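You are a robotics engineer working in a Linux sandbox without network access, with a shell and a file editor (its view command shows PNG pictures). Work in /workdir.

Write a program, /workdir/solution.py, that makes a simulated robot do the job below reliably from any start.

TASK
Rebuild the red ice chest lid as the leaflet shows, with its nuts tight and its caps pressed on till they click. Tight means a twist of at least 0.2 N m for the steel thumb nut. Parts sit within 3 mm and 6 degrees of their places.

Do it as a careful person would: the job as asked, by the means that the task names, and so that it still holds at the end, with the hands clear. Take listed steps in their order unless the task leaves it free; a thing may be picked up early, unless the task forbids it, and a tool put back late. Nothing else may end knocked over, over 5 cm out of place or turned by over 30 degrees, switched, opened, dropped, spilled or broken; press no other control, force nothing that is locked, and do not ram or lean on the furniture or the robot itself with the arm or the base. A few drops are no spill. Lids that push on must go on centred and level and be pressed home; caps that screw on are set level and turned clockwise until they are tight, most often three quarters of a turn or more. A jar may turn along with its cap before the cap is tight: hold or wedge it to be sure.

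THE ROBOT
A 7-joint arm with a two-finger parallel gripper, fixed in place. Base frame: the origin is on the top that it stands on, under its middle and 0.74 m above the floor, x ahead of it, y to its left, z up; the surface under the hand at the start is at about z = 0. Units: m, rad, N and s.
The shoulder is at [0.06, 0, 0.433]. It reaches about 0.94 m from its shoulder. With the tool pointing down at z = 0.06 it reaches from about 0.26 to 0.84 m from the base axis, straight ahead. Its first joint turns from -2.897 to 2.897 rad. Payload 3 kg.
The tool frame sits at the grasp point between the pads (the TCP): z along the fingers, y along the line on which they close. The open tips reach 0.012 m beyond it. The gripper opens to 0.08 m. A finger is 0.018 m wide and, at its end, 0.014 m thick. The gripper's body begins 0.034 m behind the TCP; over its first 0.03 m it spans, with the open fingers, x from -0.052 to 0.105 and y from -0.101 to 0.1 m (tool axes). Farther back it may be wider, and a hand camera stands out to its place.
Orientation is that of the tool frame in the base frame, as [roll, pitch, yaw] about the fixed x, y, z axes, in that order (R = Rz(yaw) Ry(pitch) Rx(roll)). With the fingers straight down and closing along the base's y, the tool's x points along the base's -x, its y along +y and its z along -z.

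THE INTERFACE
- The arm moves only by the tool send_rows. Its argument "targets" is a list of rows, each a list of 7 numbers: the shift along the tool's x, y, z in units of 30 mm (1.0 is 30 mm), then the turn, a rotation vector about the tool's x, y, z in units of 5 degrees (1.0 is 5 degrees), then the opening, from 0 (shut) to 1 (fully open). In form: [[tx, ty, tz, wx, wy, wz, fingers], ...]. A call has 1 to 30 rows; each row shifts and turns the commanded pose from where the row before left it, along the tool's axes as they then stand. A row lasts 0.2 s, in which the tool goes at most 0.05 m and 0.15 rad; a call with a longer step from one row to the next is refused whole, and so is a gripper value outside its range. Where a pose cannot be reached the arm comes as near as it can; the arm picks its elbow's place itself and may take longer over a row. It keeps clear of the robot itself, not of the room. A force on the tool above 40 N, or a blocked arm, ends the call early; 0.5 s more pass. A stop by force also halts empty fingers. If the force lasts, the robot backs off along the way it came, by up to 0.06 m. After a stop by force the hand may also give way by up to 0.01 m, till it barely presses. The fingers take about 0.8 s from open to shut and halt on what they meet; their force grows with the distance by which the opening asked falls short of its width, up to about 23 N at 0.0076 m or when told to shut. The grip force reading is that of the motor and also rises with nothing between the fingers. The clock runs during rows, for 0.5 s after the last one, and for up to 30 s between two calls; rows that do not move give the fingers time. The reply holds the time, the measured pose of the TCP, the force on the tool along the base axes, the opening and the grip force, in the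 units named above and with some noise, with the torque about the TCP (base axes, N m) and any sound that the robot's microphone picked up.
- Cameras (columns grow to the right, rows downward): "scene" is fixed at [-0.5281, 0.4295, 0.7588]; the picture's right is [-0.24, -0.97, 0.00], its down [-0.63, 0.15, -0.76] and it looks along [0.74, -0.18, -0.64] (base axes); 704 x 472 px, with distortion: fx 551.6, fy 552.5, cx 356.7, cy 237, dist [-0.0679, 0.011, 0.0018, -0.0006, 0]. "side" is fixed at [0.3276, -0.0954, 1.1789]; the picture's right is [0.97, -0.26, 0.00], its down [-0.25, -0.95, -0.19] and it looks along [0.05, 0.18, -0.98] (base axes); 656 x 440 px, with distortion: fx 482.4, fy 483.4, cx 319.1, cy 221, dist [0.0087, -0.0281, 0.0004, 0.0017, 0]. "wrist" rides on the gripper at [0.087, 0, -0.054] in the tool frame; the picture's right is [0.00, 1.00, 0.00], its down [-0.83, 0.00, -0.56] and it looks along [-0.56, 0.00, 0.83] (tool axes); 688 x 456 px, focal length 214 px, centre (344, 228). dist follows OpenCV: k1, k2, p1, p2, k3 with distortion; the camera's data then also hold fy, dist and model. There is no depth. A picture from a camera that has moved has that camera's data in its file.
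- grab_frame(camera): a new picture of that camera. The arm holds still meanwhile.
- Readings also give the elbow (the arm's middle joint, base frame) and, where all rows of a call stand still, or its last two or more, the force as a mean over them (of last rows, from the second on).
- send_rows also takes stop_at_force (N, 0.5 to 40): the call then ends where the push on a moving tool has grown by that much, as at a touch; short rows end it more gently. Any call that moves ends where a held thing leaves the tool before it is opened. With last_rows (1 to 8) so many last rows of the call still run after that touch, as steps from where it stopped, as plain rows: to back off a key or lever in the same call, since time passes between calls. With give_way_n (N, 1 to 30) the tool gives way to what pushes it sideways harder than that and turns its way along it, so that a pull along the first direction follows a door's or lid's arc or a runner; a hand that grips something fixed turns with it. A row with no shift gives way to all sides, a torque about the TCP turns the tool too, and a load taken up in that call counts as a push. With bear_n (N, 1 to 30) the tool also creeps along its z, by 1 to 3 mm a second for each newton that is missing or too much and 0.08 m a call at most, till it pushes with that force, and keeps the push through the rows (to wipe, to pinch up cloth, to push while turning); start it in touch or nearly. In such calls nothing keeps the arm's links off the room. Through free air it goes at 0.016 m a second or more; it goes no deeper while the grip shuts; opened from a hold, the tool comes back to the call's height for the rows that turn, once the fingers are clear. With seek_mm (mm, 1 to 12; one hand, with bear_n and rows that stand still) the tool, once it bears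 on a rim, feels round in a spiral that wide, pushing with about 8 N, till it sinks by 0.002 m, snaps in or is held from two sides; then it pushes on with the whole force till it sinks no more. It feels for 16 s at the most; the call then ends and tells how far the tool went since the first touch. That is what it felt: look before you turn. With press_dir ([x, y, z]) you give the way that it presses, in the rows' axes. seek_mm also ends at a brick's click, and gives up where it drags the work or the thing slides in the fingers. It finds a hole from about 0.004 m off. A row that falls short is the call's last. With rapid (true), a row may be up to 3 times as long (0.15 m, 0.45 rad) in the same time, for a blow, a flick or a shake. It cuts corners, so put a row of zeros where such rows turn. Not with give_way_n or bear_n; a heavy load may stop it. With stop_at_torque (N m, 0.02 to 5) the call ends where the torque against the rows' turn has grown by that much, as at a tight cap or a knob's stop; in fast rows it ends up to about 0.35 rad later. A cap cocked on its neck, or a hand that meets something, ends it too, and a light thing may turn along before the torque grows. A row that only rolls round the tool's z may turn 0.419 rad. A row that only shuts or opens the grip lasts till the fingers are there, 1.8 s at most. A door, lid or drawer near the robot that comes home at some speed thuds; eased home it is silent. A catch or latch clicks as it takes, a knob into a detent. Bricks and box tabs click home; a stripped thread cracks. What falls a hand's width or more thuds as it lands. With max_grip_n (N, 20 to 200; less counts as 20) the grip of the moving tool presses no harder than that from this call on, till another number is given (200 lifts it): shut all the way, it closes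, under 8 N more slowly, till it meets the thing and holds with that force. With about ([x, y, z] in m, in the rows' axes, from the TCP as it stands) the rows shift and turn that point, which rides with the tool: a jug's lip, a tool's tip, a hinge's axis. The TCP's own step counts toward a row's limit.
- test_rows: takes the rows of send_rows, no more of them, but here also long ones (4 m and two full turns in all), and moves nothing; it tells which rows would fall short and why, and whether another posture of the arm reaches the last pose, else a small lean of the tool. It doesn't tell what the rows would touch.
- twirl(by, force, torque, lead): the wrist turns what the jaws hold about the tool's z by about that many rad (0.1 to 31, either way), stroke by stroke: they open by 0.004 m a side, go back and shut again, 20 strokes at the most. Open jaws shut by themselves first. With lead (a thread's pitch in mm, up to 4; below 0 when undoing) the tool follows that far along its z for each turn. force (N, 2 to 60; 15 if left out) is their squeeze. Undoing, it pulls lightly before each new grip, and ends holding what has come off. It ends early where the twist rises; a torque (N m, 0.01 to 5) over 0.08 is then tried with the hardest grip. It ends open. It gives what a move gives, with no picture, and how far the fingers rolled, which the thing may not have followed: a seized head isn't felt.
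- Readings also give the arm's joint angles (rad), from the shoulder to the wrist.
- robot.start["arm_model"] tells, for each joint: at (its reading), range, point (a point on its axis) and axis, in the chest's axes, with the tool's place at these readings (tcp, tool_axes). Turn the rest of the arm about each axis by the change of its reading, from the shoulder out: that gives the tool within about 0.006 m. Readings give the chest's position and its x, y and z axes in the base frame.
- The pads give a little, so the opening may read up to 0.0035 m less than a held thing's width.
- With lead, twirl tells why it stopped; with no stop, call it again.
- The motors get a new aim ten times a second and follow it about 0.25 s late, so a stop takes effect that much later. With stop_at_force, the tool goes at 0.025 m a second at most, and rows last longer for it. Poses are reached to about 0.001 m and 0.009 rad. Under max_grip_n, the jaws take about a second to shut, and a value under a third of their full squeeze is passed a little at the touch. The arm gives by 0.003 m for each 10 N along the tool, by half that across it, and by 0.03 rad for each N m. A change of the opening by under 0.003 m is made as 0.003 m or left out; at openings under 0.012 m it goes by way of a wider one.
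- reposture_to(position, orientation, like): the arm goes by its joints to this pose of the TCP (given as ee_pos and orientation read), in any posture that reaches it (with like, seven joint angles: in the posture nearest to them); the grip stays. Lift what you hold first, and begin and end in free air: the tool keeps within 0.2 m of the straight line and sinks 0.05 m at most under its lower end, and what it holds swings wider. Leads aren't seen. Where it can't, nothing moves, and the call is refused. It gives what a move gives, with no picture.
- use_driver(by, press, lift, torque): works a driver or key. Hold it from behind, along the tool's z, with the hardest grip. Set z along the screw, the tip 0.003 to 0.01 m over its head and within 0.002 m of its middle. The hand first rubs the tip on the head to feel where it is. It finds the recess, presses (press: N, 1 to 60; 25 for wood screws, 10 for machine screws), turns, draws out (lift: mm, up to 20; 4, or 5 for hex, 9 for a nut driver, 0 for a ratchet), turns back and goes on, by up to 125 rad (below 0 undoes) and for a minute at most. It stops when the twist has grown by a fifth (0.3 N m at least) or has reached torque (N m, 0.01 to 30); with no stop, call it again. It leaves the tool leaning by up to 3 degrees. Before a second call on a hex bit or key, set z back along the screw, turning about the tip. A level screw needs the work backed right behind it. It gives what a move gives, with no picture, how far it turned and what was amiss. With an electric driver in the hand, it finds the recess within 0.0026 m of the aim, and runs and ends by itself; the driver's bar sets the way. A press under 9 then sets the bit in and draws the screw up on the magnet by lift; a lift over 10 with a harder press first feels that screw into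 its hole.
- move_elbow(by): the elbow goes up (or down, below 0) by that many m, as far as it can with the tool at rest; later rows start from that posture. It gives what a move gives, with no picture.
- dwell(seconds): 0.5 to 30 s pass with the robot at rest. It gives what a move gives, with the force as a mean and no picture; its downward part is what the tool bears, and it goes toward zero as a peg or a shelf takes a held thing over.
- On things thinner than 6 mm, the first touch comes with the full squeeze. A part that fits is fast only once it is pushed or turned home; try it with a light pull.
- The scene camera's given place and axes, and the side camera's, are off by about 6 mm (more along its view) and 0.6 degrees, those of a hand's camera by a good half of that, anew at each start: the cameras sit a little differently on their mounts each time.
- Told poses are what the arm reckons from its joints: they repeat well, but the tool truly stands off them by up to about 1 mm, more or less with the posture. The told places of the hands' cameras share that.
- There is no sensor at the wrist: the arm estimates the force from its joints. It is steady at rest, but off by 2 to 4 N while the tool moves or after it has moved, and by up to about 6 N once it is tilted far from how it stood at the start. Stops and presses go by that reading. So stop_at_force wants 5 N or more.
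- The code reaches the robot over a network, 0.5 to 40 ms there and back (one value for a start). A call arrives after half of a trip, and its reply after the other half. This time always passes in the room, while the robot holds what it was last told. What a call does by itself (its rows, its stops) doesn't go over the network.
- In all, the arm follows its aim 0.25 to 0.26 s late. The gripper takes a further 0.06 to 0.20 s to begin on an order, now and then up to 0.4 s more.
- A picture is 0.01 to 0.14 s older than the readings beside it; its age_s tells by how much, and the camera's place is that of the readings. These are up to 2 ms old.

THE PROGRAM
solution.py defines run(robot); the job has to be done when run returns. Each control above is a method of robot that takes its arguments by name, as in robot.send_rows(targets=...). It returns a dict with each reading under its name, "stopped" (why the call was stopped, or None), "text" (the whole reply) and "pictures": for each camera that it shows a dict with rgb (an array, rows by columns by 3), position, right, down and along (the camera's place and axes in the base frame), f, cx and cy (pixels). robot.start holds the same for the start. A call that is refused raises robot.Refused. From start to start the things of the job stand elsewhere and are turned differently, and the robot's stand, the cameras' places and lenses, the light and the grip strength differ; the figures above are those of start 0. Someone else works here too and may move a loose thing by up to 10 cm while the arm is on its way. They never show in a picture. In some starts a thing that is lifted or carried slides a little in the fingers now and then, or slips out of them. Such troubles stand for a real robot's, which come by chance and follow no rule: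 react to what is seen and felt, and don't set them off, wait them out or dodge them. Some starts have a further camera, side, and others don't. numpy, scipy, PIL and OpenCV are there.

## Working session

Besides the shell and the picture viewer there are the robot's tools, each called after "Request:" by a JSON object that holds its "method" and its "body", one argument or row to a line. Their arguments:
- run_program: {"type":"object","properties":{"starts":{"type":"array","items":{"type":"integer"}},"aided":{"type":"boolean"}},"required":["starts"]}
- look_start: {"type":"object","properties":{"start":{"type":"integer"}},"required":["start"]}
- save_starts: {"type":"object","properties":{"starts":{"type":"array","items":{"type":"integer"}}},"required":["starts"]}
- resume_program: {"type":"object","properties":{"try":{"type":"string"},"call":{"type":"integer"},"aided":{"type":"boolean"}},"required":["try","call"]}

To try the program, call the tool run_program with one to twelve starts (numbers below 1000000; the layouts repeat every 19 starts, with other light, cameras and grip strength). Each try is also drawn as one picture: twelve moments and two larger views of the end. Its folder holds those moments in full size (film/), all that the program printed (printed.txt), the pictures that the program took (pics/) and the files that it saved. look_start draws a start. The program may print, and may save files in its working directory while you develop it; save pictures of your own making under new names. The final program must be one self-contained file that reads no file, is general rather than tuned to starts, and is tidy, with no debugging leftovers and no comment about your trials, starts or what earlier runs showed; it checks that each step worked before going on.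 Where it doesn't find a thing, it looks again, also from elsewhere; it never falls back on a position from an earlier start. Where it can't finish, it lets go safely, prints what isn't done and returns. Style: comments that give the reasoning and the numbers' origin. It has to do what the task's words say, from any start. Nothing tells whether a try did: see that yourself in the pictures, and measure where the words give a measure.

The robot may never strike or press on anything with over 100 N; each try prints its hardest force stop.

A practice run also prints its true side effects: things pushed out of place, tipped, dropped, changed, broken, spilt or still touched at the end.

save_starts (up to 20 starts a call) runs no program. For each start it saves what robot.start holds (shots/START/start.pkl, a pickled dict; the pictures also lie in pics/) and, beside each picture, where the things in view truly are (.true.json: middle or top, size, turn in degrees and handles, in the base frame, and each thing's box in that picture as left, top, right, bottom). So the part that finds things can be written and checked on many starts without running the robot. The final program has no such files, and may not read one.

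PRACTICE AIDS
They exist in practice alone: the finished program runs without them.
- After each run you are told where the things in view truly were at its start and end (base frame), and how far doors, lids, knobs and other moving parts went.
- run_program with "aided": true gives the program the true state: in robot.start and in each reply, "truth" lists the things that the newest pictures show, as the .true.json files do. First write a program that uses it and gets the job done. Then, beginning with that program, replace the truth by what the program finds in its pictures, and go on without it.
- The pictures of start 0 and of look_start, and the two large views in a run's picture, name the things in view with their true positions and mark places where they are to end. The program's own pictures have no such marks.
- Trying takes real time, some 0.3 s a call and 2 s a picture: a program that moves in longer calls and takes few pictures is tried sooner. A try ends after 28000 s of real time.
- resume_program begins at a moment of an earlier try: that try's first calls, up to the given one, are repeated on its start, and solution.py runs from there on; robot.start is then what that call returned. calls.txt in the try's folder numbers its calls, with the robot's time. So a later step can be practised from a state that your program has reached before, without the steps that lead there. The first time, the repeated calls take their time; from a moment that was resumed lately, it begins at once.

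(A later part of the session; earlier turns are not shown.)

```bash
cd /workdir; cat dev/src/70_job.py dev/src/80_run.py
```

```text
# ---------------------------------------------------------------------------
# The leaflet's steps.
# ---------------------------------------------------------------------------

PLATE_TOP = DECK + 8 * MM    # of a hinge leaf or the latch catch on the deck
FLANGE_TOP = DECK + 4 * MM   # of the liner's ends
PITCH = 1 * MM               # of the studs' thread
THREAD = 5.7 * MM            # a nut that rests on its stud has this far to go

# The leaflet's order, with each part's seat in the shell's frame.
STEPS = ([Part("long foam" if length > 0.08 else "short foam", shift(x, 0, POCKET_FLOOR)) for x, length in POCKETS]
         + [Part(kind, shift(*stud, DECK)) for kind, stud in zip(("hinge", "hinge", "latch"), STUDS)]
         + [Part("nut", shift(*stud, PLATE_TOP)) for stud in STUDS]
         + [Part("liner", shift(z=DECK))]
         + [Part("cap", shift(*post, FLANGE_TOP)) for post in POSTS])


@dataclass
class Fit:
    """How a kind of part goes into its seat. Heights are in mm above the seat."""
    touch: float     # it first meets its pocket, stud or posts here,
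    short: float     # is let go here,
    entered: float   # or here at the highest;
    face: float      # then the fingertips press on a face this high,
    fingers: float   # this far apart,
    force: float     # with this force (N)


FOAM_FIT, PLATE_FIT = Fit(18, 3.5, 9, 30.5, 20, 6), Fit(17, 0, 4, 8, 12, 8)
FITS = {"long foam": FOAM_FIT, "short foam": FOAM_FIT, "hinge": PLATE_FIT, "latch": PLATE_FIT,
        "nut": Fit(9, THREAD / MM, 8, 18, 12, 6), "liner": Fit(17, 0, 12, 31, 0, 10), "cap": Fit(13, 3, 8, 17, 0, 25),
        "shell": Fit(12, 0, 8, 26, 0, 8), "lid": Fit(12, 0, 8, 57, 0, 8)}


class Job:
    def __init__(self, robot):
        self.bench = Bench()
        self.arm = Arm(robot, self.bench.obstacles)
        self.eyes = Eyes(self.arm, self.bench)
        self.hands = Hands(self.arm, self.bench, self.eyes)

    # -- planning --

    def placed(self, seat):
        """The part in its seat, in the base frame. Seats of the whole shell are given in that frame."""
        return seat if seat.kind in WHOLE else seat.within(self.bench.shell)

    def plan_mount(self, seat, held_pose, grip):
        """The cheapest Way that brings a part, held like this, to where it is let go; or None."""
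        pose, prices = self.placed(seat).pose @ shift(z=FITS[seat.kind].short * MM), 0.0
        places = [pose @ turn(z=yaw) for yaw in np.arange(0, 2 * np.pi - 0.01, PERIOD[seat.kind] or 15 * DEG)]
        if seat.kind == "nut":   # only an upright hand with 40 degrees of room can turn it
            if held_pose[2, 2] > -0.99:
                return None
            boxes, opening = self.bench.obstacles(), grip.width + 8 * MM
            postures, costs = self.arm.postures([[place @ inverse(held_pose)] for place in places], opening, boxes)
            rooms = [sum(self.arm.rolling_room(q, opening, boxes)) if np.isfinite(cost) else 0
                     for q, cost in zip(postures, costs)]
            prices = np.array([8 / min(room, 29) if room >= 4 else np.inf for room in rooms])
        return self.hands.plan_place(places, Part(seat.kind, held_pose), grip, prices)

    def onward(self, seat):
        """For Hands.plan_pick: what it costs to get to a seat with a part in a grip."""
        known = {}

        def cost(grip):
            key = tuple((grip.held if PERIOD[seat.kind] else grip.held[:, 2:]).round(3).ravel())
            if key not in known:
                way = self.plan_mount(seat, grip.held, grip)
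                known[key] = way.cost if way else Hands.REGRIP
            return known[key]
        return cost

    def hardship(self, shell):
        """The cost of the worst seat, were the shell in this pose."""
        bench, worst = self.bench, 0.0
        before = bench.shell, bench.mounted, bench.loose
        try:
            for count, seat in enumerate(STEPS):
                bench.shell, bench.mounted, bench.loose = shell, STEPS[:count], []
                onward, best = self.onward(seat), Hands.REGRIP
                for grip in sorted(grips_for(seat.kind), key=lambda grip: grip.price):
                    if best > max(worst, grip.price + 0.5) and grip.price < 3:
                        best = min(best, grip.price + onward(grip))
                note("hardship", seat.kind, round(best, 1))
                worst = max(worst, best)
                if worst >= Hands.REGRIP:
                    break
        finally:
            bench.shell, bench.mounted, bench.loose = before
        return worst

    def choose_site(self):
        """A place for the shell where the hand gets at every seat, with the fewest parts in the way."""
        bench = self.bench
        places = self.hands.free_places("shell", np.arange(0, 360, 45) * DEG, bench.obstacles(*bench.loose), 0.02)
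        work = carry(places, np.c_[np.vstack([STUDS, POSTS]), np.full(7, 0.1)])
        cramped = np.min([box.distance(work) for box in bench.furniture() + STAND], (0, 2))
        stretch = np.abs(np.linalg.norm(work[..., :2] - AXIS, axis=-1) - 0.5).max(1)
        spots = np.array([part.pose[:3, 3] for part in bench.loose])
        sizes = np.array([part.shape.radius for part in bench.loose])
        blocking = np.array([Part("shell", place).box(0.015).distance(spots) < sizes for place in places])
        price = (blocking @ (1 + 20 * sizes) + 60 * np.maximum(0, 0.125 - cramped) + 60 * np.maximum(0, stretch - 0.18)
                 + np.linalg.norm(places[:, :2, 3] - bench.nest[:2, 3], axis=1))
        loose, bench.loose = bench.loose, []
        try:
            for k in np.argsort(price)[:20]:
                moves = (("shell", bench.nest, places[k]), ("lid", places[k], bench.nest))
                reaches = (self.hands.plan_pick(Part(kind, start), self.onward(Part(kind, end))) for kind, start, end in moves)
                note("site", (inverse(bench.frame) @ places[k])[:2, 3], heading(inverse(bench.frame) @ places[k]) / DEG, price[k], blocking[k].sum())
                if all(reach and reach.way.cost < Hands.REGRIP for reach in reaches) and self.hardship(places[k]) < 4:
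                    return Part("shell", places[k])
        finally:
            bench.loose = loose
        raise Trouble("there is no place where the arm can work on the shell")

    # -- fetching --

    def candidates(self, kind):
        """The likeliest parts of a kind; failing those, unchecked ones that may have been taken amiss."""
        bench = self.bench
        if kind in WHOLE:
            return [Part(kind, bench.shell, 1.0)]
        parts = sorted([part for part in bench.loose if part.kind == kind], key=lambda part: -part.merit)
        parts = parts[:NEEDED[kind] - sum(part.kind == kind for part in bench.mounted)]
        rivals = next(rivals for rivals in RIVALS if kind in rivals)
        return parts or [part for part in bench.loose if part.kind in rivals and part.merit < 1]

    def plan_fetch(self, seat, onward):
        """The cheapest Reach for a part that suits the seat, once whatever blocks it is out of the way."""
        hands, bench = self.hands, self.bench
        while parts := self.candidates(seat.kind):
            reaches = [reach for part in parts
                       if (reach := hands.plan_pick(part, onward if part.kind == seat.kind else lambda grip: 0.0))]
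            reach = min(reaches, key=lambda reach: reach.way.cost, default=None)
            if reach and reach.part.kind == seat.kind:
                return reach
            if reach:
                self.arm.travel(reach.way.poses[0], reach.way.posture)
                hands.inspect(reach.part, self.eyes.snap())
                continue
            reach = next(filter(None, (hands.plan_pick(part, onward, bench.loose) for part in parts)), None)
            if not (reach and hands.make_way(reach)):
                raise Missing(f"no {seat.kind} can be reached", parts[0].pose)
        raise Missing(f"no {seat.kind} is known")

    def fetch(self, seat):
        """Get a part into the hand; gives the Way to its seat."""
        hands = self.hands
        for _ in range(3):
            onward = self.onward(seat)
            hands.take(lambda: self.plan_fetch(seat, onward))
            if way := self.plan_mount(seat, self.bench.held.pose, hands.grip):
                return way
            hands.put_aside(onward)
        raise Trouble(f"the {seat.kind}'s seat is out of reach")

    # -- mounting --

    def line_up(self, seat, way):
        """Bring the held part over its seat. Gives the tool's pose in which it is to be let go."""
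        bench = self.bench
        for _ in range(2):
            self.hands.bring(way)
            if seat.kind in WHOLE:
                return way.poses[-1], np.eye(4)
            shell = bench.shell_in(self.eyes.snap(), self.placed(seat).pose[:3, 3])
            if shell is not None:
                change = shell @ inverse(bench.shell)
                return change @ way.poses[-1], change
            self.hands.carefully(self.hands.back_out())
            before = bench.shell
            self.eyes.follow_shell()
            way = self.plan_mount(seat, bench.held.pose, self.hands.grip)
            if way is None:
                raise Trouble(f"the {seat.kind}'s seat is out of reach")
        self.hands.bring(way)
        return way.poses[-1], np.eye(4)

    def insert(self, kind, goal):
        """Lower the held part into its seat; if it catches, push harder and then feel for the way in."""
        arm, hands, fit = self.arm, self.hands, FITS[kind]

        def height():
            hands.carefully()
            note("down", (arm.pose[:3, 3] - goal[:3, 3]) / MM)
            return (arm.pose[2, 3] - goal[2, 3]) / MM

        above = min((fit.touch - fit.short + 4) * MM, arm.aim[2, 3] - goal[2, 3])
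        hands.carefully(arm.move(shift(z=above) @ goal, step=0.015))
        end = goal if kind == "cap" or "foam" in kind else shift(z=-1.5 * MM) @ goal
        arm.move(end, step=0.003, stop_at_force=Hands.TOUCH)
        if height() > 1.5:
            arm.move(shift(z=2 * MM) @ arm.aim)
            arm.move(end, step=0.003, stop_at_force=10)
        for radius in (3, 6):
            if height() > 2:
                arm.call("send_rows", targets=[[0] * 6 + [arm.fingers / WIDE]] * 5, bear_n=10, seek_mm=radius,
                         press_dir=(-arm.pose[2, :3]).tolist())
                arm.aim = arm.pose
        if not -6 < height() < fit.entered - fit.short:
            raise Trouble(f"the {kind} did not go into its seat")

    def press(self, part, force):
        """Press on a part with the fingertips; gives how far it stands above its seat, in mm."""
        arm, fit = self.arm, FITS[part.kind]
        top = carry(part.pose, [(0, 0, fit.face * MM)])[0]
        lowest = carry(arm.aim, [(-FINGER * np.clip(arm.aim[2, 0] / 0.1, -1, 1), 0, TIP)])[0]
        clear = shift(z=top[2] + (fit.entered + 3) * MM - lowest[2]) @ arm.aim
        # As near the middle of the face as the robot's stand allows.
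        starts = np.array([shift(*(top - lowest)[:2] * share) @ clear for share in (1, 0.75, 0.5, 0.25, 0)])
        start = starts[np.argmax(np.append(arm.hand_gap(starts[:-1], fit.fingers * MM, []) > 0, True))]
        arm.move(clear)
        arm.set_fingers(fit.fingers * MM)
        arm.move(start)
        goal = shift(z=-(fit.entered + 3) * MM) @ start
        # The arm gives by 0.3 mm for each newton, so the rows have to aim that much deeper.
        for _ in range(2):
            arm.move(shift(z=-(0.4 * force - 0.4) * MM) @ goal, step=0.002, stop_at_force=force)
            height = (arm.pose[2, 3] - goal[2, 3]) / MM
            note("pressed", (arm.pose[:3, 3] - goal[:3, 3]) / MM)
            if height < 1.8:
                break
            force *= 1.4
        arm.move(clear)
        return height

    def turning_room(self, opening):
        """How far the hand can roll back and forth round a nut, 290 degrees in all at most."""
        arm, step, ends = self.arm, 10 * DEG, []
        for way, count in zip((-1, 1), arm.rolling_room(arm.joints, opening, self.bench.obstacles())):
            low, high = 0, count + 1   # the robot knows best where its own body stops it
            while high - low > 1:
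                middle = count if high > count else (low + high) // 2
                low, high = (middle, high) if arm.can_roll(way * middle * step) else (low, middle)
            ends.append(way * low * step)
        excess = max(0, ends[1] - ends[0] - 290 * DEG)
        return ends[0] + excess / 2, ends[1] - excess / 2

    def screw_down(self, goal):
        """Turn the nut stroke by stroke until the twist at the wrist shows that it is tight."""
        arm, hands = self.arm, self.hands
        opening, start = hands.grip.width + 8 * MM, arm.aim
        back, forth = self.turning_room(opening)
        note("room", back / DEG, forth / DEG)
        if forth - back < 25 * DEG:
            arm.vain.append(goal)
            raise Trouble("the hand has no room to turn the nut")
        hands.hold(None)
        angle, turns, firm = 0.0, 0.0, []

        def roll_to(target, sink=0.0, **options):
            nonlocal angle
            stopped = arm.roll(target - angle, sink, **options)
            if stopped:   # rows turn one way only, so the angle lies between the two ends
                low = min(angle, target) - 0.3
                target = low + (heading(inverse(start) @ arm.aim) - low) % (2 * np.pi)
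            angle = target
            return stopped

        # The thread catches within a turn, and the fingers slip a little. The joints' friction can
        # pass for a twist in one stroke, but hardly in two out of three.
        for least in THREAD / PITCH + np.array([1.6, 3, 5]):
            for _ in range(120):
                arm.set_fingers(opening)
                roll_to(back, arm.aim[2, 3] - goal[2, 3] + min(turns * PITCH, THREAD - 1 * MM))
                hands.shut("nut")
                if not hands.feels("nut", hands.grip):
                    raise Missing("the nut came off its stud", arm.pose)
                before = angle
                firm.append(bool(roll_to(forth, stop_at_torque=0.3)))
                turns += (angle - before) / (2 * np.pi)
                if turns > least + 1 or (turns > least and sum(firm[-3:]) >= 2):
                    break
            arm.set_fingers(opening)
            roll_to((back + forth) / 2)
            arm.call("twirl", by=min(0.5, (forth - back) / 2), force=25, torque=0.22, lead=PITCH / MM)
            arm.aim, arm.fingers = arm.pose, arm.opening
            angle += wrap(heading(inverse(start) @ arm.aim) - angle)
            note("turns", turns, firm)
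            if arm.told("rose to the torque"):
                break
        else:
            say("a nut did not show its twist")
        arm.set_fingers(opening)
        roll_to(0.0)

    def is_seated(self, seat, views):
        """Whether the pictures show the part in its seat, to the task's 3 mm and 6 degrees."""
        bench, part = self.bench, self.placed(seat)
        deck = Box(SHELL_SIZE * (-1, -1, 0), SHELL_SIZE - (0, 0, 1 * MM), bench.shell)
        fit = fit_part(views, part, 4 * MM, [deck])
        change = inverse(part.pose) @ fit.pose
        note("verify", seat.kind, round(fit.support, 2), fit.count, change[:2, 3] / MM, heading(change) / DEG)
        return fit.support > 0.45 and fit.count > 15 and apart(fit.pose, part.pose) < 3 * MM and abs(heading(change)) < 6 * DEG

    def install(self, seat, way):
        arm, hands, bench = self.arm, self.hands, self.bench
        goal, change = self.line_up(seat, way)
        self.insert(seat.kind, goal)
        part = self.placed(seat).within(change)
        part.pose[:2, 3] += (arm.pose[:2, 3] - goal[:2, 3]) * (apart(arm.pose, goal) > 1.5 * MM)
        if seat.kind == "nut":
            self.screw_down(goal)
        else:
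            hands.let_go()
        if seat.kind in WHOLE:
            bench.shell = seat.pose
        snaps = arm.snaps
        height = self.press(part, FITS[seat.kind].force)
        arm.set_fingers(hands.grip.width + 6 * MM)
        hands.back_out()
        if abs(height) > 3 and arm.snaps == snaps:
            raise Missing(f"the {seat.kind} stands {height:.0f} mm off its seat", part.pose)
        if seat.kind in WHOLE:
            self.eyes.follow_shell()
            return
        bench.mounted.append(seat)
        if seat.kind == "nut" or not self.is_seated(seat, [self.eyes.snap()]):
            views = self.eyes.follow_shell()
            if not self.is_seated(seat, views):
                pose = self.placed(seat).pose
                if not self.is_seated(seat, self.eyes.look_round(pose[:3, 3], pose[None, :3, 3], (0.12, 0.12))):
                    bench.mounted.remove(seat)
                    raise Missing(f"the {seat.kind} does not show in its seat", pose)

    def recover(self, trouble, seat):
        """Get the hand free and empty, and look for whatever has gone astray."""
        arm, hands, bench = self.arm, self.hands, self.bench
        lost = trouble.place if isinstance(trouble, Missing) else None
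        if bench.held and not hands.feels(bench.held.kind, hands.grip):
            lost = arm.pose @ bench.held.pose
            hands.hold(None)
        hands.back_out()
        if bench.held:
            hands.carefully()
            hands.put_aside(self.onward(seat) if bench.held.kind == seat.kind else lambda grip: 0.0)
        elif seat.kind in WHOLE:
            arm.set_fingers(WIDE)
            if lost is not None:
                bench.shell = level(*lost[:2, 3], heading(lost))
            self.eyes.follow_shell()
        elif lost is not None:
            arm.set_fingers(WIDE)
            self.eyes.search(lost[:3, 3])
        elif isinstance(trouble, Missing):
            arm.set_fingers(WIDE)
            self.eyes.survey([])

    def persist(self, seat, step):
        """Do a step for a seat, and after any trouble tidy up and try again."""
        trouble = None
        for _ in range(10):
            try:
                if trouble:
                    self.recover(trouble, seat)
                return step()
            except Trouble as caught:
                trouble = caught
                say(f"{trouble}; trying again")
        raise trouble

    def mount(self, seat):
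        self.persist(seat, lambda: self.install(seat, self.fetch(seat)))

    def rebuild(self):
        bench = self.bench
        self.eyes.find_shell()
        self.eyes.survey(self.eyes.views)
        bench.reserved.append(Part("lid", bench.nest).box(0.02))
        cramped = self.hardship(bench.nest) >= Hands.REGRIP
        if cramped:
            site = self.choose_site()
            area = site.box(0.015)
            bench.reserved.append(area)
            self.persist(STEPS[0], lambda: self.hands.clear([], [
                part for part in bench.loose if area.distance(part.pose[:3, 3]) < part.shape.radius]))
            self.mount(site)
        for seat in STEPS:
            self.mount(seat)
        if cramped:
            self.mount(Part("lid", bench.nest))

    def finish(self):
        """Leave the hand empty, open and well clear of the work."""
        arm, hands, bench = self.arm, self.hands, self.bench
        hands.back_out()
        if bench.held and hands.feels(bench.held.kind, hands.grip):
            hands.put_aside()
        hands.hold(None)
        arm.set_fingers(WIDE)
        if bench.shell is not None:
            poses = self.eyes.aims((*bench.shell[:2, 3], DECK), (0.32,))
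            self.eyes.look(poses, np.maximum(poses[:, 2, 3] - 0.18, 0))

    def undone(self):
        left = [seat.kind for seat in STEPS if seat not in self.bench.mounted]
        if self.bench.shell is not None and apart(self.bench.shell, self.bench.nest) > 0.01:
            left.append("the lid back in its nest")
        return left


def run(robot):
    job = Job(robot)
    try:
        job.rebuild()
    except Trouble as trouble:
        print(f"Stopped, because {trouble}. Not done: {', '.join(job.undone()) or 'the last check'}.")
    else:
        print("The lid is rebuilt.")
    try:
        job.finish()
    except Trouble as trouble:
        print(f"The hand could not withdraw: {trouble}.")
```

```bash
cd /workdir; cat dev/src/40_vision.py dev/src/45_finding.py; sed -n 80,105p dev/src/50_bench.py
```

```text
# ---------------------------------------------------------------------------
# Seeing: pictures, and the fit of a shape's edges to them.
# ---------------------------------------------------------------------------

class Camera:
    """A lens at a pose whose axes are the picture's right, its down and the line of sight."""

    def __init__(self, picture):
        self.pose = shift(*picture["position"])
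        axes = np.stack([picture["right"], picture["down"], picture["along"]], 1)
        self.pose[:3, :3] = Rotation.from_matrix(axes).as_matrix()
        self.focal = np.array([picture["f"], picture.get("fy", picture["f"])], float)
        self.centre = np.array([picture["cx"], picture["cy"]], float)
        self.dist = np.array(picture.get("dist", np.zeros(5)), float)
        self.size = np.array(picture["rgb"].shape[1::-1])

    @property
    def eye(self):
        return self.pose[:3, 3]

    def project(self, points, pose=None):
        """Pixels of points; those behind the lens or far off its axis land outside the picture."""
        pose = self.pose if pose is None else pose
        local = (points - pose[:3, 3]) @ pose[:3, :3]
        flat = local[..., :2] / np.maximum(local[..., 2:], 1e-4)
        if self.dist.any():
            (k1, k2, p1, p2, k3), x, y = self.dist, flat[..., 0], flat[..., 1]
            r2 = np.minimum(x * x + y * y, 4.0)
            radial = 1 + r2 * (k1 + r2 * (k2 + r2 * k3))
            flat = np.stack([x * radial + 2 * p1 * x * y + p2 * (r2 + 2 * x * x),
                             y * radial + 2 * p2 * x * y + p1 * (r2 + 2 * y * y)], -1)
        return np.clip(flat * self.focal + self.centre, -3000, 3000)

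    def meets(self, pixels, z):
        """Where the pixels' rays meet the level z; far away if they point upward."""
        flat = cv2.undistortPoints(((pixels - self.centre) / self.focal).reshape(-1, 1, 2), np.eye(3), self.dist)
        rays = np.c_[flat[:, 0], np.ones(len(flat))].reshape(*pixels.shape[:-1], 3) @ self.pose[:3, :3].T
        return self.eye + rays * (z - self.eye[2]) / np.minimum(rays[..., 2:], -1e-3)


def sample(image, pixels, outside=0):
    """An image's values at pixels given as rows x columns x 2."""
    return cv2.remap(image, pixels.astype(np.float32), None, cv2.INTER_LINEAR, borderValue=[outside] * 3)


def paint(mask, pixels, value):
    """Fill the convex hull of the pixels, to a sixteenth of a pixel."""
    cv2.fillConvexPoly(mask, cv2.convexHull(np.rint(pixels * 16).astype(np.int32)), value, shift=4)


def past_hand(camera, opening):
    """The mask of pixels that look past the hand; `camera` stands in the tool frame.

    The outlines are those of the fingers and of the body's lower edge, 2 mm larger all round.
    """
    mask = np.ones(camera.size[::-1], np.uint8)
    for side in (-1, 1):
        pad = lattice((-11, 11), (-2, 16), (14, -8))
        root = np.vstack([pad[pad[:, 2] < 0], lattice((-14, 14), (0, 30), (-36,))])
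        for corners in (pad, root):
            paint(mask, camera.project((corners * MM + (0, opening / 2, 0)) * (1, side, 1)), 0)
    mask[int(camera.project(np.array([22 * MM, 0, -32 * MM]))[1]):] = 0
    return mask


class View(Camera):
    """A picture with its camera. `clear` marks the pixels that may be used, `screens` what is held.

    `doubt` is how far off it may show a place: 6 mm and 0.6 degrees at a metre, if uncalibrated.
    """

    def __init__(self, picture, mount=np.eye(4), clear=None, doubt=0.017, screens=()):
        super().__init__(picture)
        self.told, self.doubt, self.screens = self.pose, doubt, screens
        self.pose = self.told @ mount
        self.rgb = picture["rgb"].astype(np.float32)
        self.clear = np.ones(self.rgb.shape[:2], np.uint8) if clear is None else clear

    def shows(self, points, boxes=(), border=3):
        """Whether each point is in the picture, neither behind the hand nor behind a box."""
        clear = cv2.erode(self.clear, np.ones((2 * border + 1,) * 2, np.uint8), borderValue=0)
        shown = sample(clear, self.project(points)[None])[0] > 0
        for box in (*boxes, *self.screens):
            shown &= ~box.hides(self.eye, points)
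        return shown

    def table_mask(self, screens):
        """The usable pixels whose rays reach the table's level without meeting a box."""
        columns, rows = np.meshgrid(*[np.arange(2, size, 4) for size in self.size])
        ground = self.meets(np.stack([columns, rows], -1), 0)
        hidden = np.any([box.hides(self.eye, ground) for box in (*screens, *self.screens)], 0).astype(np.uint8)
        return self.clear * (cv2.resize(hidden * 255, tuple(self.size.tolist())) < 40)

    @cached_property
    def tones(self):
        return np.log(cv2.GaussianBlur(self.rgb, (0, 0), 0.7) + 3)

    @property
    def redness(self):
        """About 0.7 on the wooden table, lit or shaded, and 0.1 on the parts."""
        return self.tones[..., 0] - self.tones[..., 1]

    @property
    def blueness(self):
        return self.tones[..., 2] - self.tones[..., 0]


class EdgeFit:
    """Moves a pose until the edges of a shape lie on edges in the pictures.

    `edges(view, pose)` gives rows of (point, tangent, outward normal) in the thing's own frame.
    `spread` tells for each of the six ways to move (about `pivot`) how far off the pose may be.
    With `bright`, the thing is known to be brighter than what lies outward of its edges.
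    """

    STEP = 0.25  # pixels between the samples across an edge

    def __init__(self, views, edges, pose, spread, bright=False, pivot=None):
        self.views, self.edges, self.bright = views, edges, bright
        self.free = np.flatnonzero(spread)
        self.spread = np.array(spread, float)[self.free]
        self.pivot = pose if pivot is None else pivot
        self.rest = inverse(self.pivot) @ pose
        self.change = np.zeros(len(self.free))   # in units of the spread
        self.support, self.count, self.matches = 0.0, 0, []
        self.doubt = self.spread.copy()
        self.search()
        for _ in range(3):
            self.refine()
        self.pose = self.moved(self.change)

    def moved(self, change):
        six = np.zeros(6)
        six[self.free] = change * self.spread
        return self.pivot @ nudge(six) @ self.rest

    def linearise(self, view):
        """Edge points, their pixels and normals there, and how the free moves shift them."""
        pose = self.moved(self.change)
        rows = self.edges(view, pose)
        points = rows[:, 0]
        pixels = view.project(carry(pose, points))
        along, outward = (view.project(carry(pose, points + rows[:, k] * 0.2 * MM)) - pixels for k in (1, 2))
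        normals = unit(along[:, ::-1] * (1, -1))
        normals *= np.where((normals * outward).sum(1) < 0, -1, 1)[:, None]
        shifts = [((view.project(carry(self.moved(self.change + 0.01 * way), points)) - pixels) * normals).sum(1)
                  for way in np.eye(len(self.free))]
        return points, pixels, normals, np.stack(shifts, 1) / 0.01

    def strengths(self, view, pixels, normals, reach):
        """How clear an edge is (0 to 1) at each offset, up to `reach` pixels, along each normal."""
        offsets = np.arange(-reach - 2, reach + 2.01, self.STEP)
        line = pixels[:, None] + offsets[:, None] * normals[:, None]
        along = (normals[:, ::-1] * (1, -1))[:, None]
        profile = sum(sample(view.rgb, line + k * along) for k in (-1.5, -0.5, 0.5, 1.5)) / 4
        slope = gaussian_filter1d(profile, 0.6 / self.STEP, axis=1, order=1) / self.STEP
        slope = np.maximum(-slope[..., 1], 0) * 1.7 if self.bright else np.linalg.norm(slope, axis=-1)
        cut = int(2 / self.STEP)
        # Grain and wood texture give 2 to 4 grey levels a pixel, a part's outline 10 and more.
        return (slope / (slope + 10))[:, cut:-cut]

    def search(self):
        """Try a grid over the three freest moves, so that the fit starts on the right edges."""
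        found = [(view, *self.linearise(view)[1:]) for view in self.views]
        found = [item for item in found if len(item[1])]
        if not found:
            return
        effect = np.percentile(np.abs(np.vstack([item[3] for item in found])), 90, axis=0)
        counts = np.where(effect >= np.sort(effect)[-3:][0], np.clip(np.ceil(effect), 1, 10), 0).astype(int)
        grid = lattice(*[np.arange(-count, count + 1) / max(count, 1) for count in counts])
        blur = max(0.5, (effect / np.maximum(counts, 1))[counts > 0].max() / 2)
        score = np.zeros(len(grid))
        for view, pixels, normals, shifts in found:
            reach = int(min(effect.sum() + 3, 60))
            strength = gaussian_filter1d(self.strengths(view, pixels, normals, reach), blur / self.STEP, axis=1)
            index = np.rint((grid @ shifts.T + reach) / self.STEP).astype(int).clip(0, strength.shape[1] - 1)
            score += strength[np.arange(len(pixels)), index].sum(1)
        self.change = grid[np.argmax(score * (1 - 0.02 * (grid ** 2).sum(1)))]

    def refine(self, reach=2):
        """Match each point with the clearest edge near it and solve for the least robust error."""
        self.matches, parts = [], []
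        for view in self.views:
            points, pixels, normals, shifts = self.linearise(view)
            if not len(points):
                continue
            strength = self.strengths(view, pixels, normals, reach)
            peak, rows = strength[:, 1:-1].argmax(1) + 1, np.arange(len(points))
            before, best, after = (strength[rows, peak + k] for k in (-1, 0, 1))
            weight = np.where((best >= before) & (best >= after) & (best > 0.2), best, 0)
            between = np.clip(0.5 * (before - after) / np.minimum(before - 2 * best + after, -1e-9), -1, 1)
            offsets = (peak + between) * self.STEP - reach
            parts.append((shifts, offsets, weight))
            good = weight > 0
            self.matches.append((view, points[good], (pixels + offsets[:, None] * normals)[good], normals[good]))
        if not parts:
            self.support, self.count = 0.0, 0
            return
        shifts, offsets, weight = (np.concatenate(column) for column in zip(*parts))
        step = np.zeros(len(self.free))
        for _ in range(6):
            trust = weight / (1 + ((offsets - shifts @ step) / 0.6) ** 2)
            normal = shifts.T @ (shifts * trust[:, None]) + np.eye(len(step))
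            step = np.linalg.solve(normal, shifts.T @ (trust * offsets) - self.change)
        self.change = self.change + step
        self.doubt = np.sqrt(np.diag(np.linalg.inv(normal))) * self.spread
        self.count = int(((weight > 0) & (np.abs(offsets - shifts @ step) < 0.8)).sum())
        self.support = self.count / len(offsets)


def calibrate(matches, mount, shell):
    """The hand camera's true place on its mount, and the shell's pose, from matched edges.

    Views from several sides part the two; the deck's known height fixes the scale.
    """
    def errors(x):
        moved, pose = nudge(x[:6] * MM), shell @ level(*x[6:] * MM)
        misses = [((view.project(carry(pose, points), view.told @ moved) - pixels) * normals).sum(1)
                  for view, points, pixels, normals in matches]
        return np.concatenate(misses + [x[:3] / 8, x[3:6] / 12])  # twice the mount's stated errors

    first = np.r_[mount[:3, 3], Rotation.from_matrix(mount[:3, :3]).as_rotvec(), 0, 0, 0] / MM
    x = least_squares(errors, first, loss="soft_l1", f_scale=0.3, diff_step=None, max_nfev=25).x
    return nudge(x[:6] * MM), shell @ level(*x[6:] * MM)


def contrast(image):
    """Local contrast, clipped so that no one bright thing outweighs a pattern."""
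    return np.clip(image - cv2.GaussianBlur(image, (0, 0), 5), -0.15, 0.15)


def shell_guesses(views, cell=4 * MM):
    """Likely poses of the shell, the best first: its pale deck and darker pockets seen from above."""
    xs = np.arange(-0.9, 0.9, cell)
    ground = np.stack([*np.meshgrid(xs, xs), np.full((len(xs),) * 2, DECK)], -1)
    maps = []
    for view in views:
        pixels = view.project(ground)
        seen = cv2.erode(sample(view.clear, pixels), np.ones((9, 9), np.uint8))
        maps.append(contrast(np.log(sample(view.rgb, pixels)[..., 1] + 4)) * seen)
    u, v = np.meshgrid(*[np.arange(-0.2, 0.2 + cell / 2, cell)] * 2)
    found = []
    for yaw in np.arange(0, 180, 3) * DEG:
        x, y = np.abs(u * np.cos(yaw) + v * np.sin(yaw)), np.abs(v * np.cos(yaw) - u * np.sin(yaw))
        pattern = ((x < SHELL_SIZE[0]) & (y < SHELL_SIZE[1])).astype(np.float32)
        for middle, length in POCKETS:
            pattern[(np.abs(x - middle) < POCKET_WIDTH / 2) & (y < length / 2)] = 0.6
        pattern = contrast(pattern)
        score = sum(np.maximum(cv2.filter2D(image, -1, pattern), 0) for image in maps) / (pattern ** 2).sum()
        for _ in range(3):
            _, best, _, (column, row) = cv2.minMaxLoc(score)
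            found.append((best, level(xs[column], xs[row], yaw)))
            cv2.circle(score, (column, row), 12, 0, -1)
    guesses = []
    for _, pose in sorted(found, key=lambda item: -item[0]):
        if all(apart(pose, other) > 0.05 for other in guesses):
            guesses.append(pose)
    return guesses



class Plan:
    """A stretch of table seen from above, merged from several views.

    Each view is thrown onto the levels of a part's top and bottom. What is not wood on both, in
    most views, is a footprint; gloss and knots in the wood move from view to view and drop out.
    """

    CELL = 2 * MM

    def __init__(self, views, frame, low, high, deck_colour, screens):
        """`screens` are boxes that may stand between the cameras and the table."""
        self.views, self.frame, self.low, self.deck_colour = views, frame, np.array(low), deck_colour
        x, y = np.meshgrid(*[np.arange(a, b, self.CELL) for a, b in zip(low, high)])
        self.ground = carry(frame, np.stack([x, y, 0 * x], -1))
        self.free = np.ones(x.shape, np.uint8)
        self.masks, self.weights = [view.table_mask(screens) for view in views], []
        for view in views:   # near and steep views count most
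            distance = np.linalg.norm(self.ground - view.eye, axis=-1)
            self.weights.append((view.eye[2] / distance ** 2) ** 2 * (distance < 0.55))

    def exclude(self, box):
        paint(self.free, (carry(inverse(self.frame), box.corners())[:, :2] - self.low) / self.CELL, 0)

    def merge(self, images, levels):
        """The weighted mean over the views of the least value on the levels; 0.25 where unseen."""
        total, weight = 0.25e-3, 1e-3
        for view, image, mask, share in zip(self.views, images, self.masks, self.weights):
            pixels = [view.project(self.ground + (0, 0, z)) for z in levels]
            share = share * np.min([sample(mask, place) for place in pixels], 0)
            total = total + share * np.min([sample(image, place) for place in pixels], 0)
            weight = weight + share
        return (total / weight).astype(np.float32)

    def footprints(self, kind):
        red, green, blue = self.deck_colour
        if "foam" in kind:   # log(blue / red) lies 0.6 above the deck's on foam, and below it on wood
            likeness = [(view.blueness - np.log(blue / red) - 0.1) / 0.2 for view in self.views]
        else:                # log(red / green) lies 0.3 (gloss) to 0.6 above the deck's on wood
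            likeness = [(np.log(red / green) + 0.28 - view.redness) / 0.16 for view in self.views]
        return self.merge([np.clip(image, 0, 1).astype(np.float32) for image in likeness], LEVELS[kind])

    def pattern(self, kind, yaw):
        """A footprint (sum 1) with a 6 mm ring round it (sum -1)."""
        shape = SHAPES[kind]
        half = int(shape.radius / self.CELL) + 6
        fine = np.zeros((4 * (2 * half + 1),) * 2, np.uint8)
        for solid in shape.solids:
            paint(fine, 4 * (carry(turn(z=yaw), solid.corners)[:, :2] / self.CELL + half) + 1.5, 1)
        ring = cv2.dilate(fine, cv2.getStructuringElement(cv2.MORPH_ELLIPSE, (25, 25))) - fine
        inside, ring = (cv2.resize(image.astype(np.float32), None, fx=0.25, fy=0.25, interpolation=cv2.INTER_AREA)
                        for image in (fine, ring))
        return inside / inside.sum() - ring / ring.sum()

    def match(self, kind, yaws):
        """For each cell the best score of the kind's pattern, and its turn."""
        image = self.footprints(kind) * self.free
        scores = np.array([cv2.filter2D(image, -1, self.pattern(kind, yaw), borderType=cv2.BORDER_REPLICATE)
                           for yaw in yaws])
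        return scores.max(0), yaws[scores.argmax(0)]

    def best(self, kind, scores, yaws):
        cell = np.unravel_index((scores * self.free).argmax(), scores.shape)
        x, y = self.low + np.array(cell[::-1]) * self.CELL
        return Part(kind, self.frame @ level(x, y, yaws[cell]), scores[cell] * self.free[cell])

    def parts(self):
        """All that looks like a part. Large ones go first, as a small pattern also fits their corners."""
        found = []
        for rivals in RIVALS:
            step = (3 if rivals == ("liner",) else 7.5) * DEG
            matches = {kind: self.match(kind, np.arange(0, PERIOD[kind] + 0.01, step)) for kind in rivals}
            while True:
                part = max((self.best(kind, *matches[kind]) for kind in rivals), key=lambda part: part.merit)
                if part.merit < 0.42:   # real parts score 0.55 to 0.9
                    break
                found.append(part)
                self.exclude(part.box(3 * MM))
        return found


                Box((-0.8, 0, -0.2), (-0.29, length, 0.015), behind @ LEAFLET_LEAN),
                Box((-1.2, -0.15, 0), (-0.4, 0.3, 0.045), self.frame),
                Box((-1.2, -0.15, 0), (-0.46, 0.3, 0.2), self.frame),
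                Box((-2, far, 0), (2, 2, 2), self.frame, 5 * MM),
                Box((right, -2, 0), (2, 2, 2), self.frame, 5 * MM)]

    def cleats(self):
        """The four strips of the nest, 12 mm high."""
        ends = [((-45, 99, 0), (45, 114, 12)), ((149, -38, 0), (164, 38, 12))]
        return [Box(np.array(low) * MM, np.array(high) * MM, self.nest @ turn(z=yaw))
                for (low, high), yaw in product(ends, (0, np.pi))]

    def shell_boxes(self):
        """The shell's body, its studs and posts, and what is mounted on it."""
        boxes = [Box(SHELL_SIZE * (-1, -1, 0), SHELL_SIZE, self.shell)]
        boxes += [Box((*xy, DECK), (*xy, STUD_TOP - 3 * MM), self.shell, 3 * MM) for xy in (*STUDS, *POSTS)]
        return boxes + self.mounted_boxes(self.shell)

    def mounted_boxes(self, shell, pad=0.0):
        return [box for part in self.mounted for box in part.within(shell).boxes(pad)]

    def obstacles(self, *but):
        """All that stands in the hand's way, but for what it holds and the parts named."""
        if self.shell is None:
            return []
        lifted = any(part and part.kind in WHOLE for part in (self.held, *but))
```

```bash
cd /workdir; cat dev/build.sh dev/ed.py dev/tail_log.py dev/tail_run.py dev/t_pick.py; head -c 2500 dev/x_drag.py; ls dev; nproc
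```

```text
#!/bin/bash
# build.sh [tail.py ...] : concatenates the sources (and optional development tails) into solution.py
cd /workdir; cat dev/src/*.py > dev/sol.py; cat dev/sol.py "$@" > solution.py; python3 -c "import ast;ast.parse(open('solution.py').read())"
def sub(path, old, new, count=1):
    path='/workdir/dev/src/'+path if not path.startswith('/') else path
    s=open(path).read()
    assert s.count(old)>=1, (path, old)
    open(path,'w').write(s.replace(old,new,count))
def between(path, a, b, new):
    path='/workdir/dev/src/'+path
    s=open(path).read(); i=s.index(a); j=s.index(b,i) if b else len(s)
    open(path,'w').write(s[:i]+new+s[j:])
class Logged:
    """Development only."""
    PLAIN = ("t", "ee_pos", "orientation", "force", "mean force", "ft_torque", "opening", "gripper_force", "joint angles", "elbow", "chest position", "chest axes", "joints allow a turn about the tool's z of")
    def __init__(self, robot):
        self.r = robot; self.start = robot.start; self.Refused = robot.Refused; self.n = 0
        self.f = open("log.txt", "w"); self.pics = []; self.last = robot.start; self.truth = robot.start.get("truth")
        global say, LOG, note
        np.set_printoptions(suppress=True, precision=2, linewidth=200)
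        note = lambda *w: self.note('#', *w)
        LOG = self
        def say(*w):
            print(*w); self.note("## ", *w)
    def note(self, *w):
        print(*w, file=self.f, flush=True)
    def __getattr__(self, name):
        def call(**k):
            self.n += 1
            short = {a: (np.round(np.sum(b, 0)[:6] * [30, 30, 30, 5, 5, 5], 1).tolist() + [round(b[-1][6] * 80, 1), len(b)] if a == "targets" else np.round(b, 3).tolist() if isinstance(b, (list, float)) else b) for a, b in k.items() if a not in ("like", "orientation")}
            try:
                r = getattr(self.r, name)(**k)
            except self.Refused as e:
                self.note(self.n, name, k if name == "reposture_to" else short, "REFUSED", e); raise
            if name == "grab_frame":
                self.truth = r.get("truth"); self.note(self.n, name, "pic", len(self.pics))
                self.pics.append(dict(n=self.n, truth=self.truth, reading={a: self.last[a] for a in ("ee_pos", "orientation", "opening")}, held=(lambda h: h and (h.kind, h.pose))(self.__dict__.get("job") and self.job.bench.held), shell=self.__dict__.get("job") and self.job.bench.shell))
            elif "ee_pos" in r:
                self.last = r
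                extra = " | ".join(l for l in r["text"].split("\n") if l and l.split(":")[0] not in self.PLAIN)
                self.note(self.n, f"t{r['t']:.0f}", name, *short.values(), "->", r["ee_pos"], "F", r.get("mean force", r["force"]), "T", r["ft_torque"], "op", r["opening"], r["gripper_force"], *(["q", np.round(r["joint angles"], 2).tolist()] if name == "reposture_to" else []), "<<" + extra + ">>" if extra else "")
            else:
                self.note(self.n, name, *short.values(), r["text"][:200])
            job = self.__dict__.get("job")
            if job and job.bench.held and r.get("truth") and "ee_pos" in r:
                held = job.bench.held
                T = shift(*r["ee_pos"]); T[:3, :3] = Rotation.from_euler("xyz", r["orientation"]).as_matrix()
                c = (T @ held.box().frame)[:3, 3]
                ts = [t for t in r["truth"] if held.kind.split()[0] in t["name"]]
                if ts:
                    t = min(ts, key=lambda t: np.linalg.norm(t["centre"] - c))
                    self.note("   inhand", (T[:3, :3].T @ (t["centre"] - c) / MM).round(1), "yaw", round(wrap(t["yaw"] * DEG - heading(T @ held.pose), np.pi) / DEG, 1), "tilt", t["tilt"])
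            return r
        return call


_run, _init, _mount = run, Job.__init__, Job.mount
def run(robot):
    import pickle, time, traceback
    robot = Logged(robot)
    def init(self, r):
        _init(self, r); robot.job = self
    def mount(self, seat):
        note("=====", seat.kind, "cpu", round(time.process_time()))
        _mount(self, seat)
        for t in robot.truth or []:
            c = carry(inverse(self.placed(seat).pose), [t["centre"]])[0]
            if np.linalg.norm(c) < 0.03 and seat.kind.split()[0] in t["name"]: note("TRUTH", t["name"], c / MM, t["yaw"], t["tilt"], t["foot_top_z"])
    Job.__init__, Job.mount = init, mount
    try:
        _run(robot)
    except Exception:
        note(traceback.format_exc()); raise
    finally:
        job = robot.job
        pickle.dump(dict(pics=robot.pics, mount=job.eyes.mount, shell=job.bench.shell, deck=job.eyes.deck_colour, lens=job.eyes.lens.pose), open("state.pkl", "wb"))
from t_lay import *
import sol
class R:
    class Refused(Exception): pass
LEAF={14:(-0.015,0.335,0),15:(0.023,0.317,0),0:(-0.015,0.329,0),1:(0.006,0.338,0),3:(-0.003,0.336,0),4:(0.01,0.336,0),6:(-0.067,0.316,3),9:(-0.042,0.317,0),10:(0.01,0.333,-1),17:(-0.022,0.334,0),18:(-0.005,0.331,0)}
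def world(n):
    r=R(); r.start=pickle.load(open(f'/workdir/shots/{n}/start.pkl','rb')); pose=LAY[n]
    job=Job(r); b=job.bench; b.frame=b.nest=b.shell=level(pose[0],pose[1],pose[2]*DEG); b.bounds=[0.62,-0.375,0.43]
    x,y,a=LEAF.get(n,(0,0.332,0)); b.leaflet=b.frame@level(x,y,a*DEG)@shift(y=-0.0965)
    b.loose=[Part(KIND[t['name']],true_pose(t),1) for t in things(n) if t['name'] in KIND]
    X,Y=np.meshgrid(b.LINE,b.LINE); b.wood=(X<0.62)&(X>-0.8)&(Y>-0.375)&(Y<0.43)
    return job
def desc(r):
    g=r.grip; T=g.pose; a=T[:3,:3].T@g.axis
    return f"{r.part.kind} r={np.linalg.norm(r.part.pose[:2,3]-AXIS):.2f} cost={r.way.cost:.1f} price={g.price:.1f} lean={np.degrees(np.arccos(-T[2,2])):.0f} span={g.span*1e3:.0f}/{g.width*1e3:.0f} q3={r.way.posture[2]:.1f} q5={r.way.posture[4]:.1f} q6={r.way.posture[5]:.1f}"
if __name__=='__main__':
  for n in map(int,sys.argv[1:]):
    job=world(n); b=job.bench; out=[]; t0=time.time()
    h=job.hardship(b.nest); out.append(f"hardship {h:.1f} {time.time()-t0:.0f}s")
    if h>=Hands.REGRIP:
        sol.note=lambda *w: out.append(' '.join(map(str,w))) if w[0]=='site' else None
        try:
            site=job.choose_site(); sh=Part("shell",b.shell); r=job.hands.plan_pick(sh,job.onward(site)); r2=job.hands.plan_pick(sh,job.onward(site),b.loose); out.append(f"site {time.time()-t0:.0f}s {r and desc(r)} | {desc(r2)} lift {carry(inverse(b.shell),r2.lift.poses[:,:3,3]).round(3).tolist()}")
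            b.shell=site.pose; l=b.loose; b.loose=[]; r=job.hands.plan_pick(Part("lid",b.shell),job.onward(Part("lid",b.nest))); b.loose=l; out.append(desc(r))
        except Trouble as e: out.append(str(e))
        sol.note=lambda *w: None
    for seat in STEPS:
        t0=time.time(); onward=job.onward(seat)
        parts=[p for p in b.loose if p.kind==seat.kind]
        plans=[pl for p in parts if (pl:=job.hands.plan_pick(p,onward))]
        if not plans:
            p=parts[0]; pl=job.hands.plan_pick(p,onward,b.loose)
            out.append(f"!!{seat.kind}@{(inverse(b.frame)@p.pose)[:2,3].round(3)} r={np.linalg.norm(p.pose[:2,3]-AXIS):.2f} ignoring: {pl and desc(pl)}"); b.loose.remove(p)
        else:
            pl=min(plans,key=lambda i:i.way.cost); b.loose.remove(pl.part)
            if pl.way.cost>3 or time.time()-t0>10: out.append(desc(pl)+f" {time.time()-t0:.0f}s")
        b.mounted.append(seat)
    print(n,*out,sep='\n     ',flush=True)


WORLD={1: {'nest': [[-1.0, -0.0, 0.0, 0.39], [0.0, -1.0, 0.0, -0.26], [0.0, 0.0, 1.0, 0.0], [0.0, 0.0, 0.0, 1.0]], 'leaflet': [[-1.0, -0.0, 0.0, 0.384], [0.0, -1.0, 0.0, -0.5015], [0.0, 0.0, 1.0, 0.0], [0.0, 0.0, 0.0, 1.0]], 'loose': [('long foam', [[-0.24192, -0.9703, 0.0, 0.297], [0.9703, -0.24192, 0.0, -0.432], [0.0, 0.0, 1.0, 0.0], [0.0, 0.0, 0.0, 1.0]]), ('short foam', [[0.61566, -0.78801, 0.0, 0.562], [0.78801, 0.61566, 0.0, -0.426], [0.0, 0.0, 1.0, 0.0], [0.0, 0.0, 0.0, 1.0]]), ('short foam', [[-0.97815, -0.20791, 0.0, 0.089], [0.20791, -0.97815, 0.0, -0.339], [0.0, 0.0, 1.0, 0.0], [0.0, 0.0, 0.0, 1.0]]), ('long foam', [[-0.17365, 0.98481, 0.0, 0.44], [-0.98481, -0.17365, 0.0, -0.455], [0.0, 0.0, 1.0, 0.0], [0.0, 0.0, 0.0, 1.0]]), ('liner', [[0.13917, 0.99027, 0.0, 0.665], [-0.99027, 0.13917, 0.0, -0.207], [0.0, 0.0, 1.0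, 0.0], [0.0, 0.0, 0.0, 1.0]]), ('hinge', [[-0.46947, 0.88295, 0.0, 0.16003], [-0.88295, -0.46947, 0.0, -0.34676], [0.0, 0.0, 1.0, 0.0], [0.0, 0.0, 0.0, 1.0]]), ('hinge', [[0.9205, 0.39073, 0.0, 0.19847], [-0.39073, 0.9205, 0.0, -0.44031], [0.0, 0.0, 1.0, 0.0], [0.0, 0.0, 0.0, 1.0]]), ('latch', [[-0.06976, -0.99756, 0.0, 0.11203], [0.99756, -0.06976, 0.0, -0.46177], [0.0, 0.0, 1.0, 0.0], [0.0, 0.0, 0.0, 1.0]]), ('nut', [[0.29237, 0.9563, 0.0, 0.024], [-0.9563, 0.29237, 0.0, -0.517], [0.0, 0.0, 1.0, 0.0], [0.0, 0.0, 0.0, 1.0]]), ('nut', [[-0.57358, -0.81915, 0.0, 0.153], [0.81915, -0.57358, 0.0, -0.176], [0.0, 0.0, 1.0, 0.0], [0.0, 0.0, 0.0, 1.0]]), ('nut', [[-0.29237, -0.9563, 0.0, 0.172], [0.9563, -0.29237, 0.0, -0.065], [0.0, 0.0, 1.0, 0.0], [0.0, 0.0, 0.0, 1.0]]), ('cap', [[0.99452, 0.10453, 0.0, 0.239], [-0.10453, 0.99452, 0.0, -0.001], [0.0, 0.0, 1.0, 0.0], [0.0, 0.0, 0.0, 1.0]]), ('cap', [[0.62932, 0.77715, 0.0, 0.238], [-0.77715, 0.62932, 0.0, -0.115], [0.0, 0.0, 1.0, 0.0], [0.0, 0.0, 0.0, 1.0]]), ('cap', [[0.08716, 0.99619, 0.0, 0.139], [-0.99619, 0.08716, 0.0, -0.251], [0.0, 0.0, 1.0, 0.0], [0.0, 0.0, 0.0, 1.0]]), ('cap', [[-0.55919, 0.82904, 0.0, -0.037], [-0.82904, -0.55919, 0.0, -0.28], [0.0, 0.0, 1.0, 0.0], [0.0, 0.0, 0.0, 1.0]])]}, 2: {'nest': [[0.70711, 0.70711, 0.0, 0.438], [-0.70711, 0.70711, 0.0, -0.071], [0.0, 0.0, 1.0, 0.0], [0.0, 0.0, 0.0, 1.0]], 'leaflet': [[0.70711, 0.70711, 0.0, 0.60452], [-0.70711, 0.70711, 0.0, 0.09552], [0.0, 0.0, 1.0, 0.0], [0.0, 0.0, 0.0, 1.0]], 'loose': [('long foam', [[0.70711, -0.70711, 0.0, 0.608], [0.70711, 0.70711, 0.0, -0.007], [0.0, 0.0, 1.0, 0.0], [0.0, 0.0, 0.0, 1.0]]), ('shorbase0.py
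build.sh
cam.py
coarse0.py
data.py
ed.py
fit0.py
inhand.py
lg.sh
ln.sh
m1.py
m2.py
m3.py
mont.py
pp.py
show.py
sol.py
src
src_v2
t_cal.py
t_carve.py
t_close.py
t_det.py
t_dims.py
t_feas.py
t_foam.py
t_held.py
t_held2.py
t_lay.py
t_leaf.py
t_liner.py
t_liner2.py
t_pick.py
t_shell.py
tail_log.py
tail_run.py
tail_survey.py
twist.py
wallview.py
x.py
x_cap.py
x_carry.py
x_drag.py
x_nut.py
2
```

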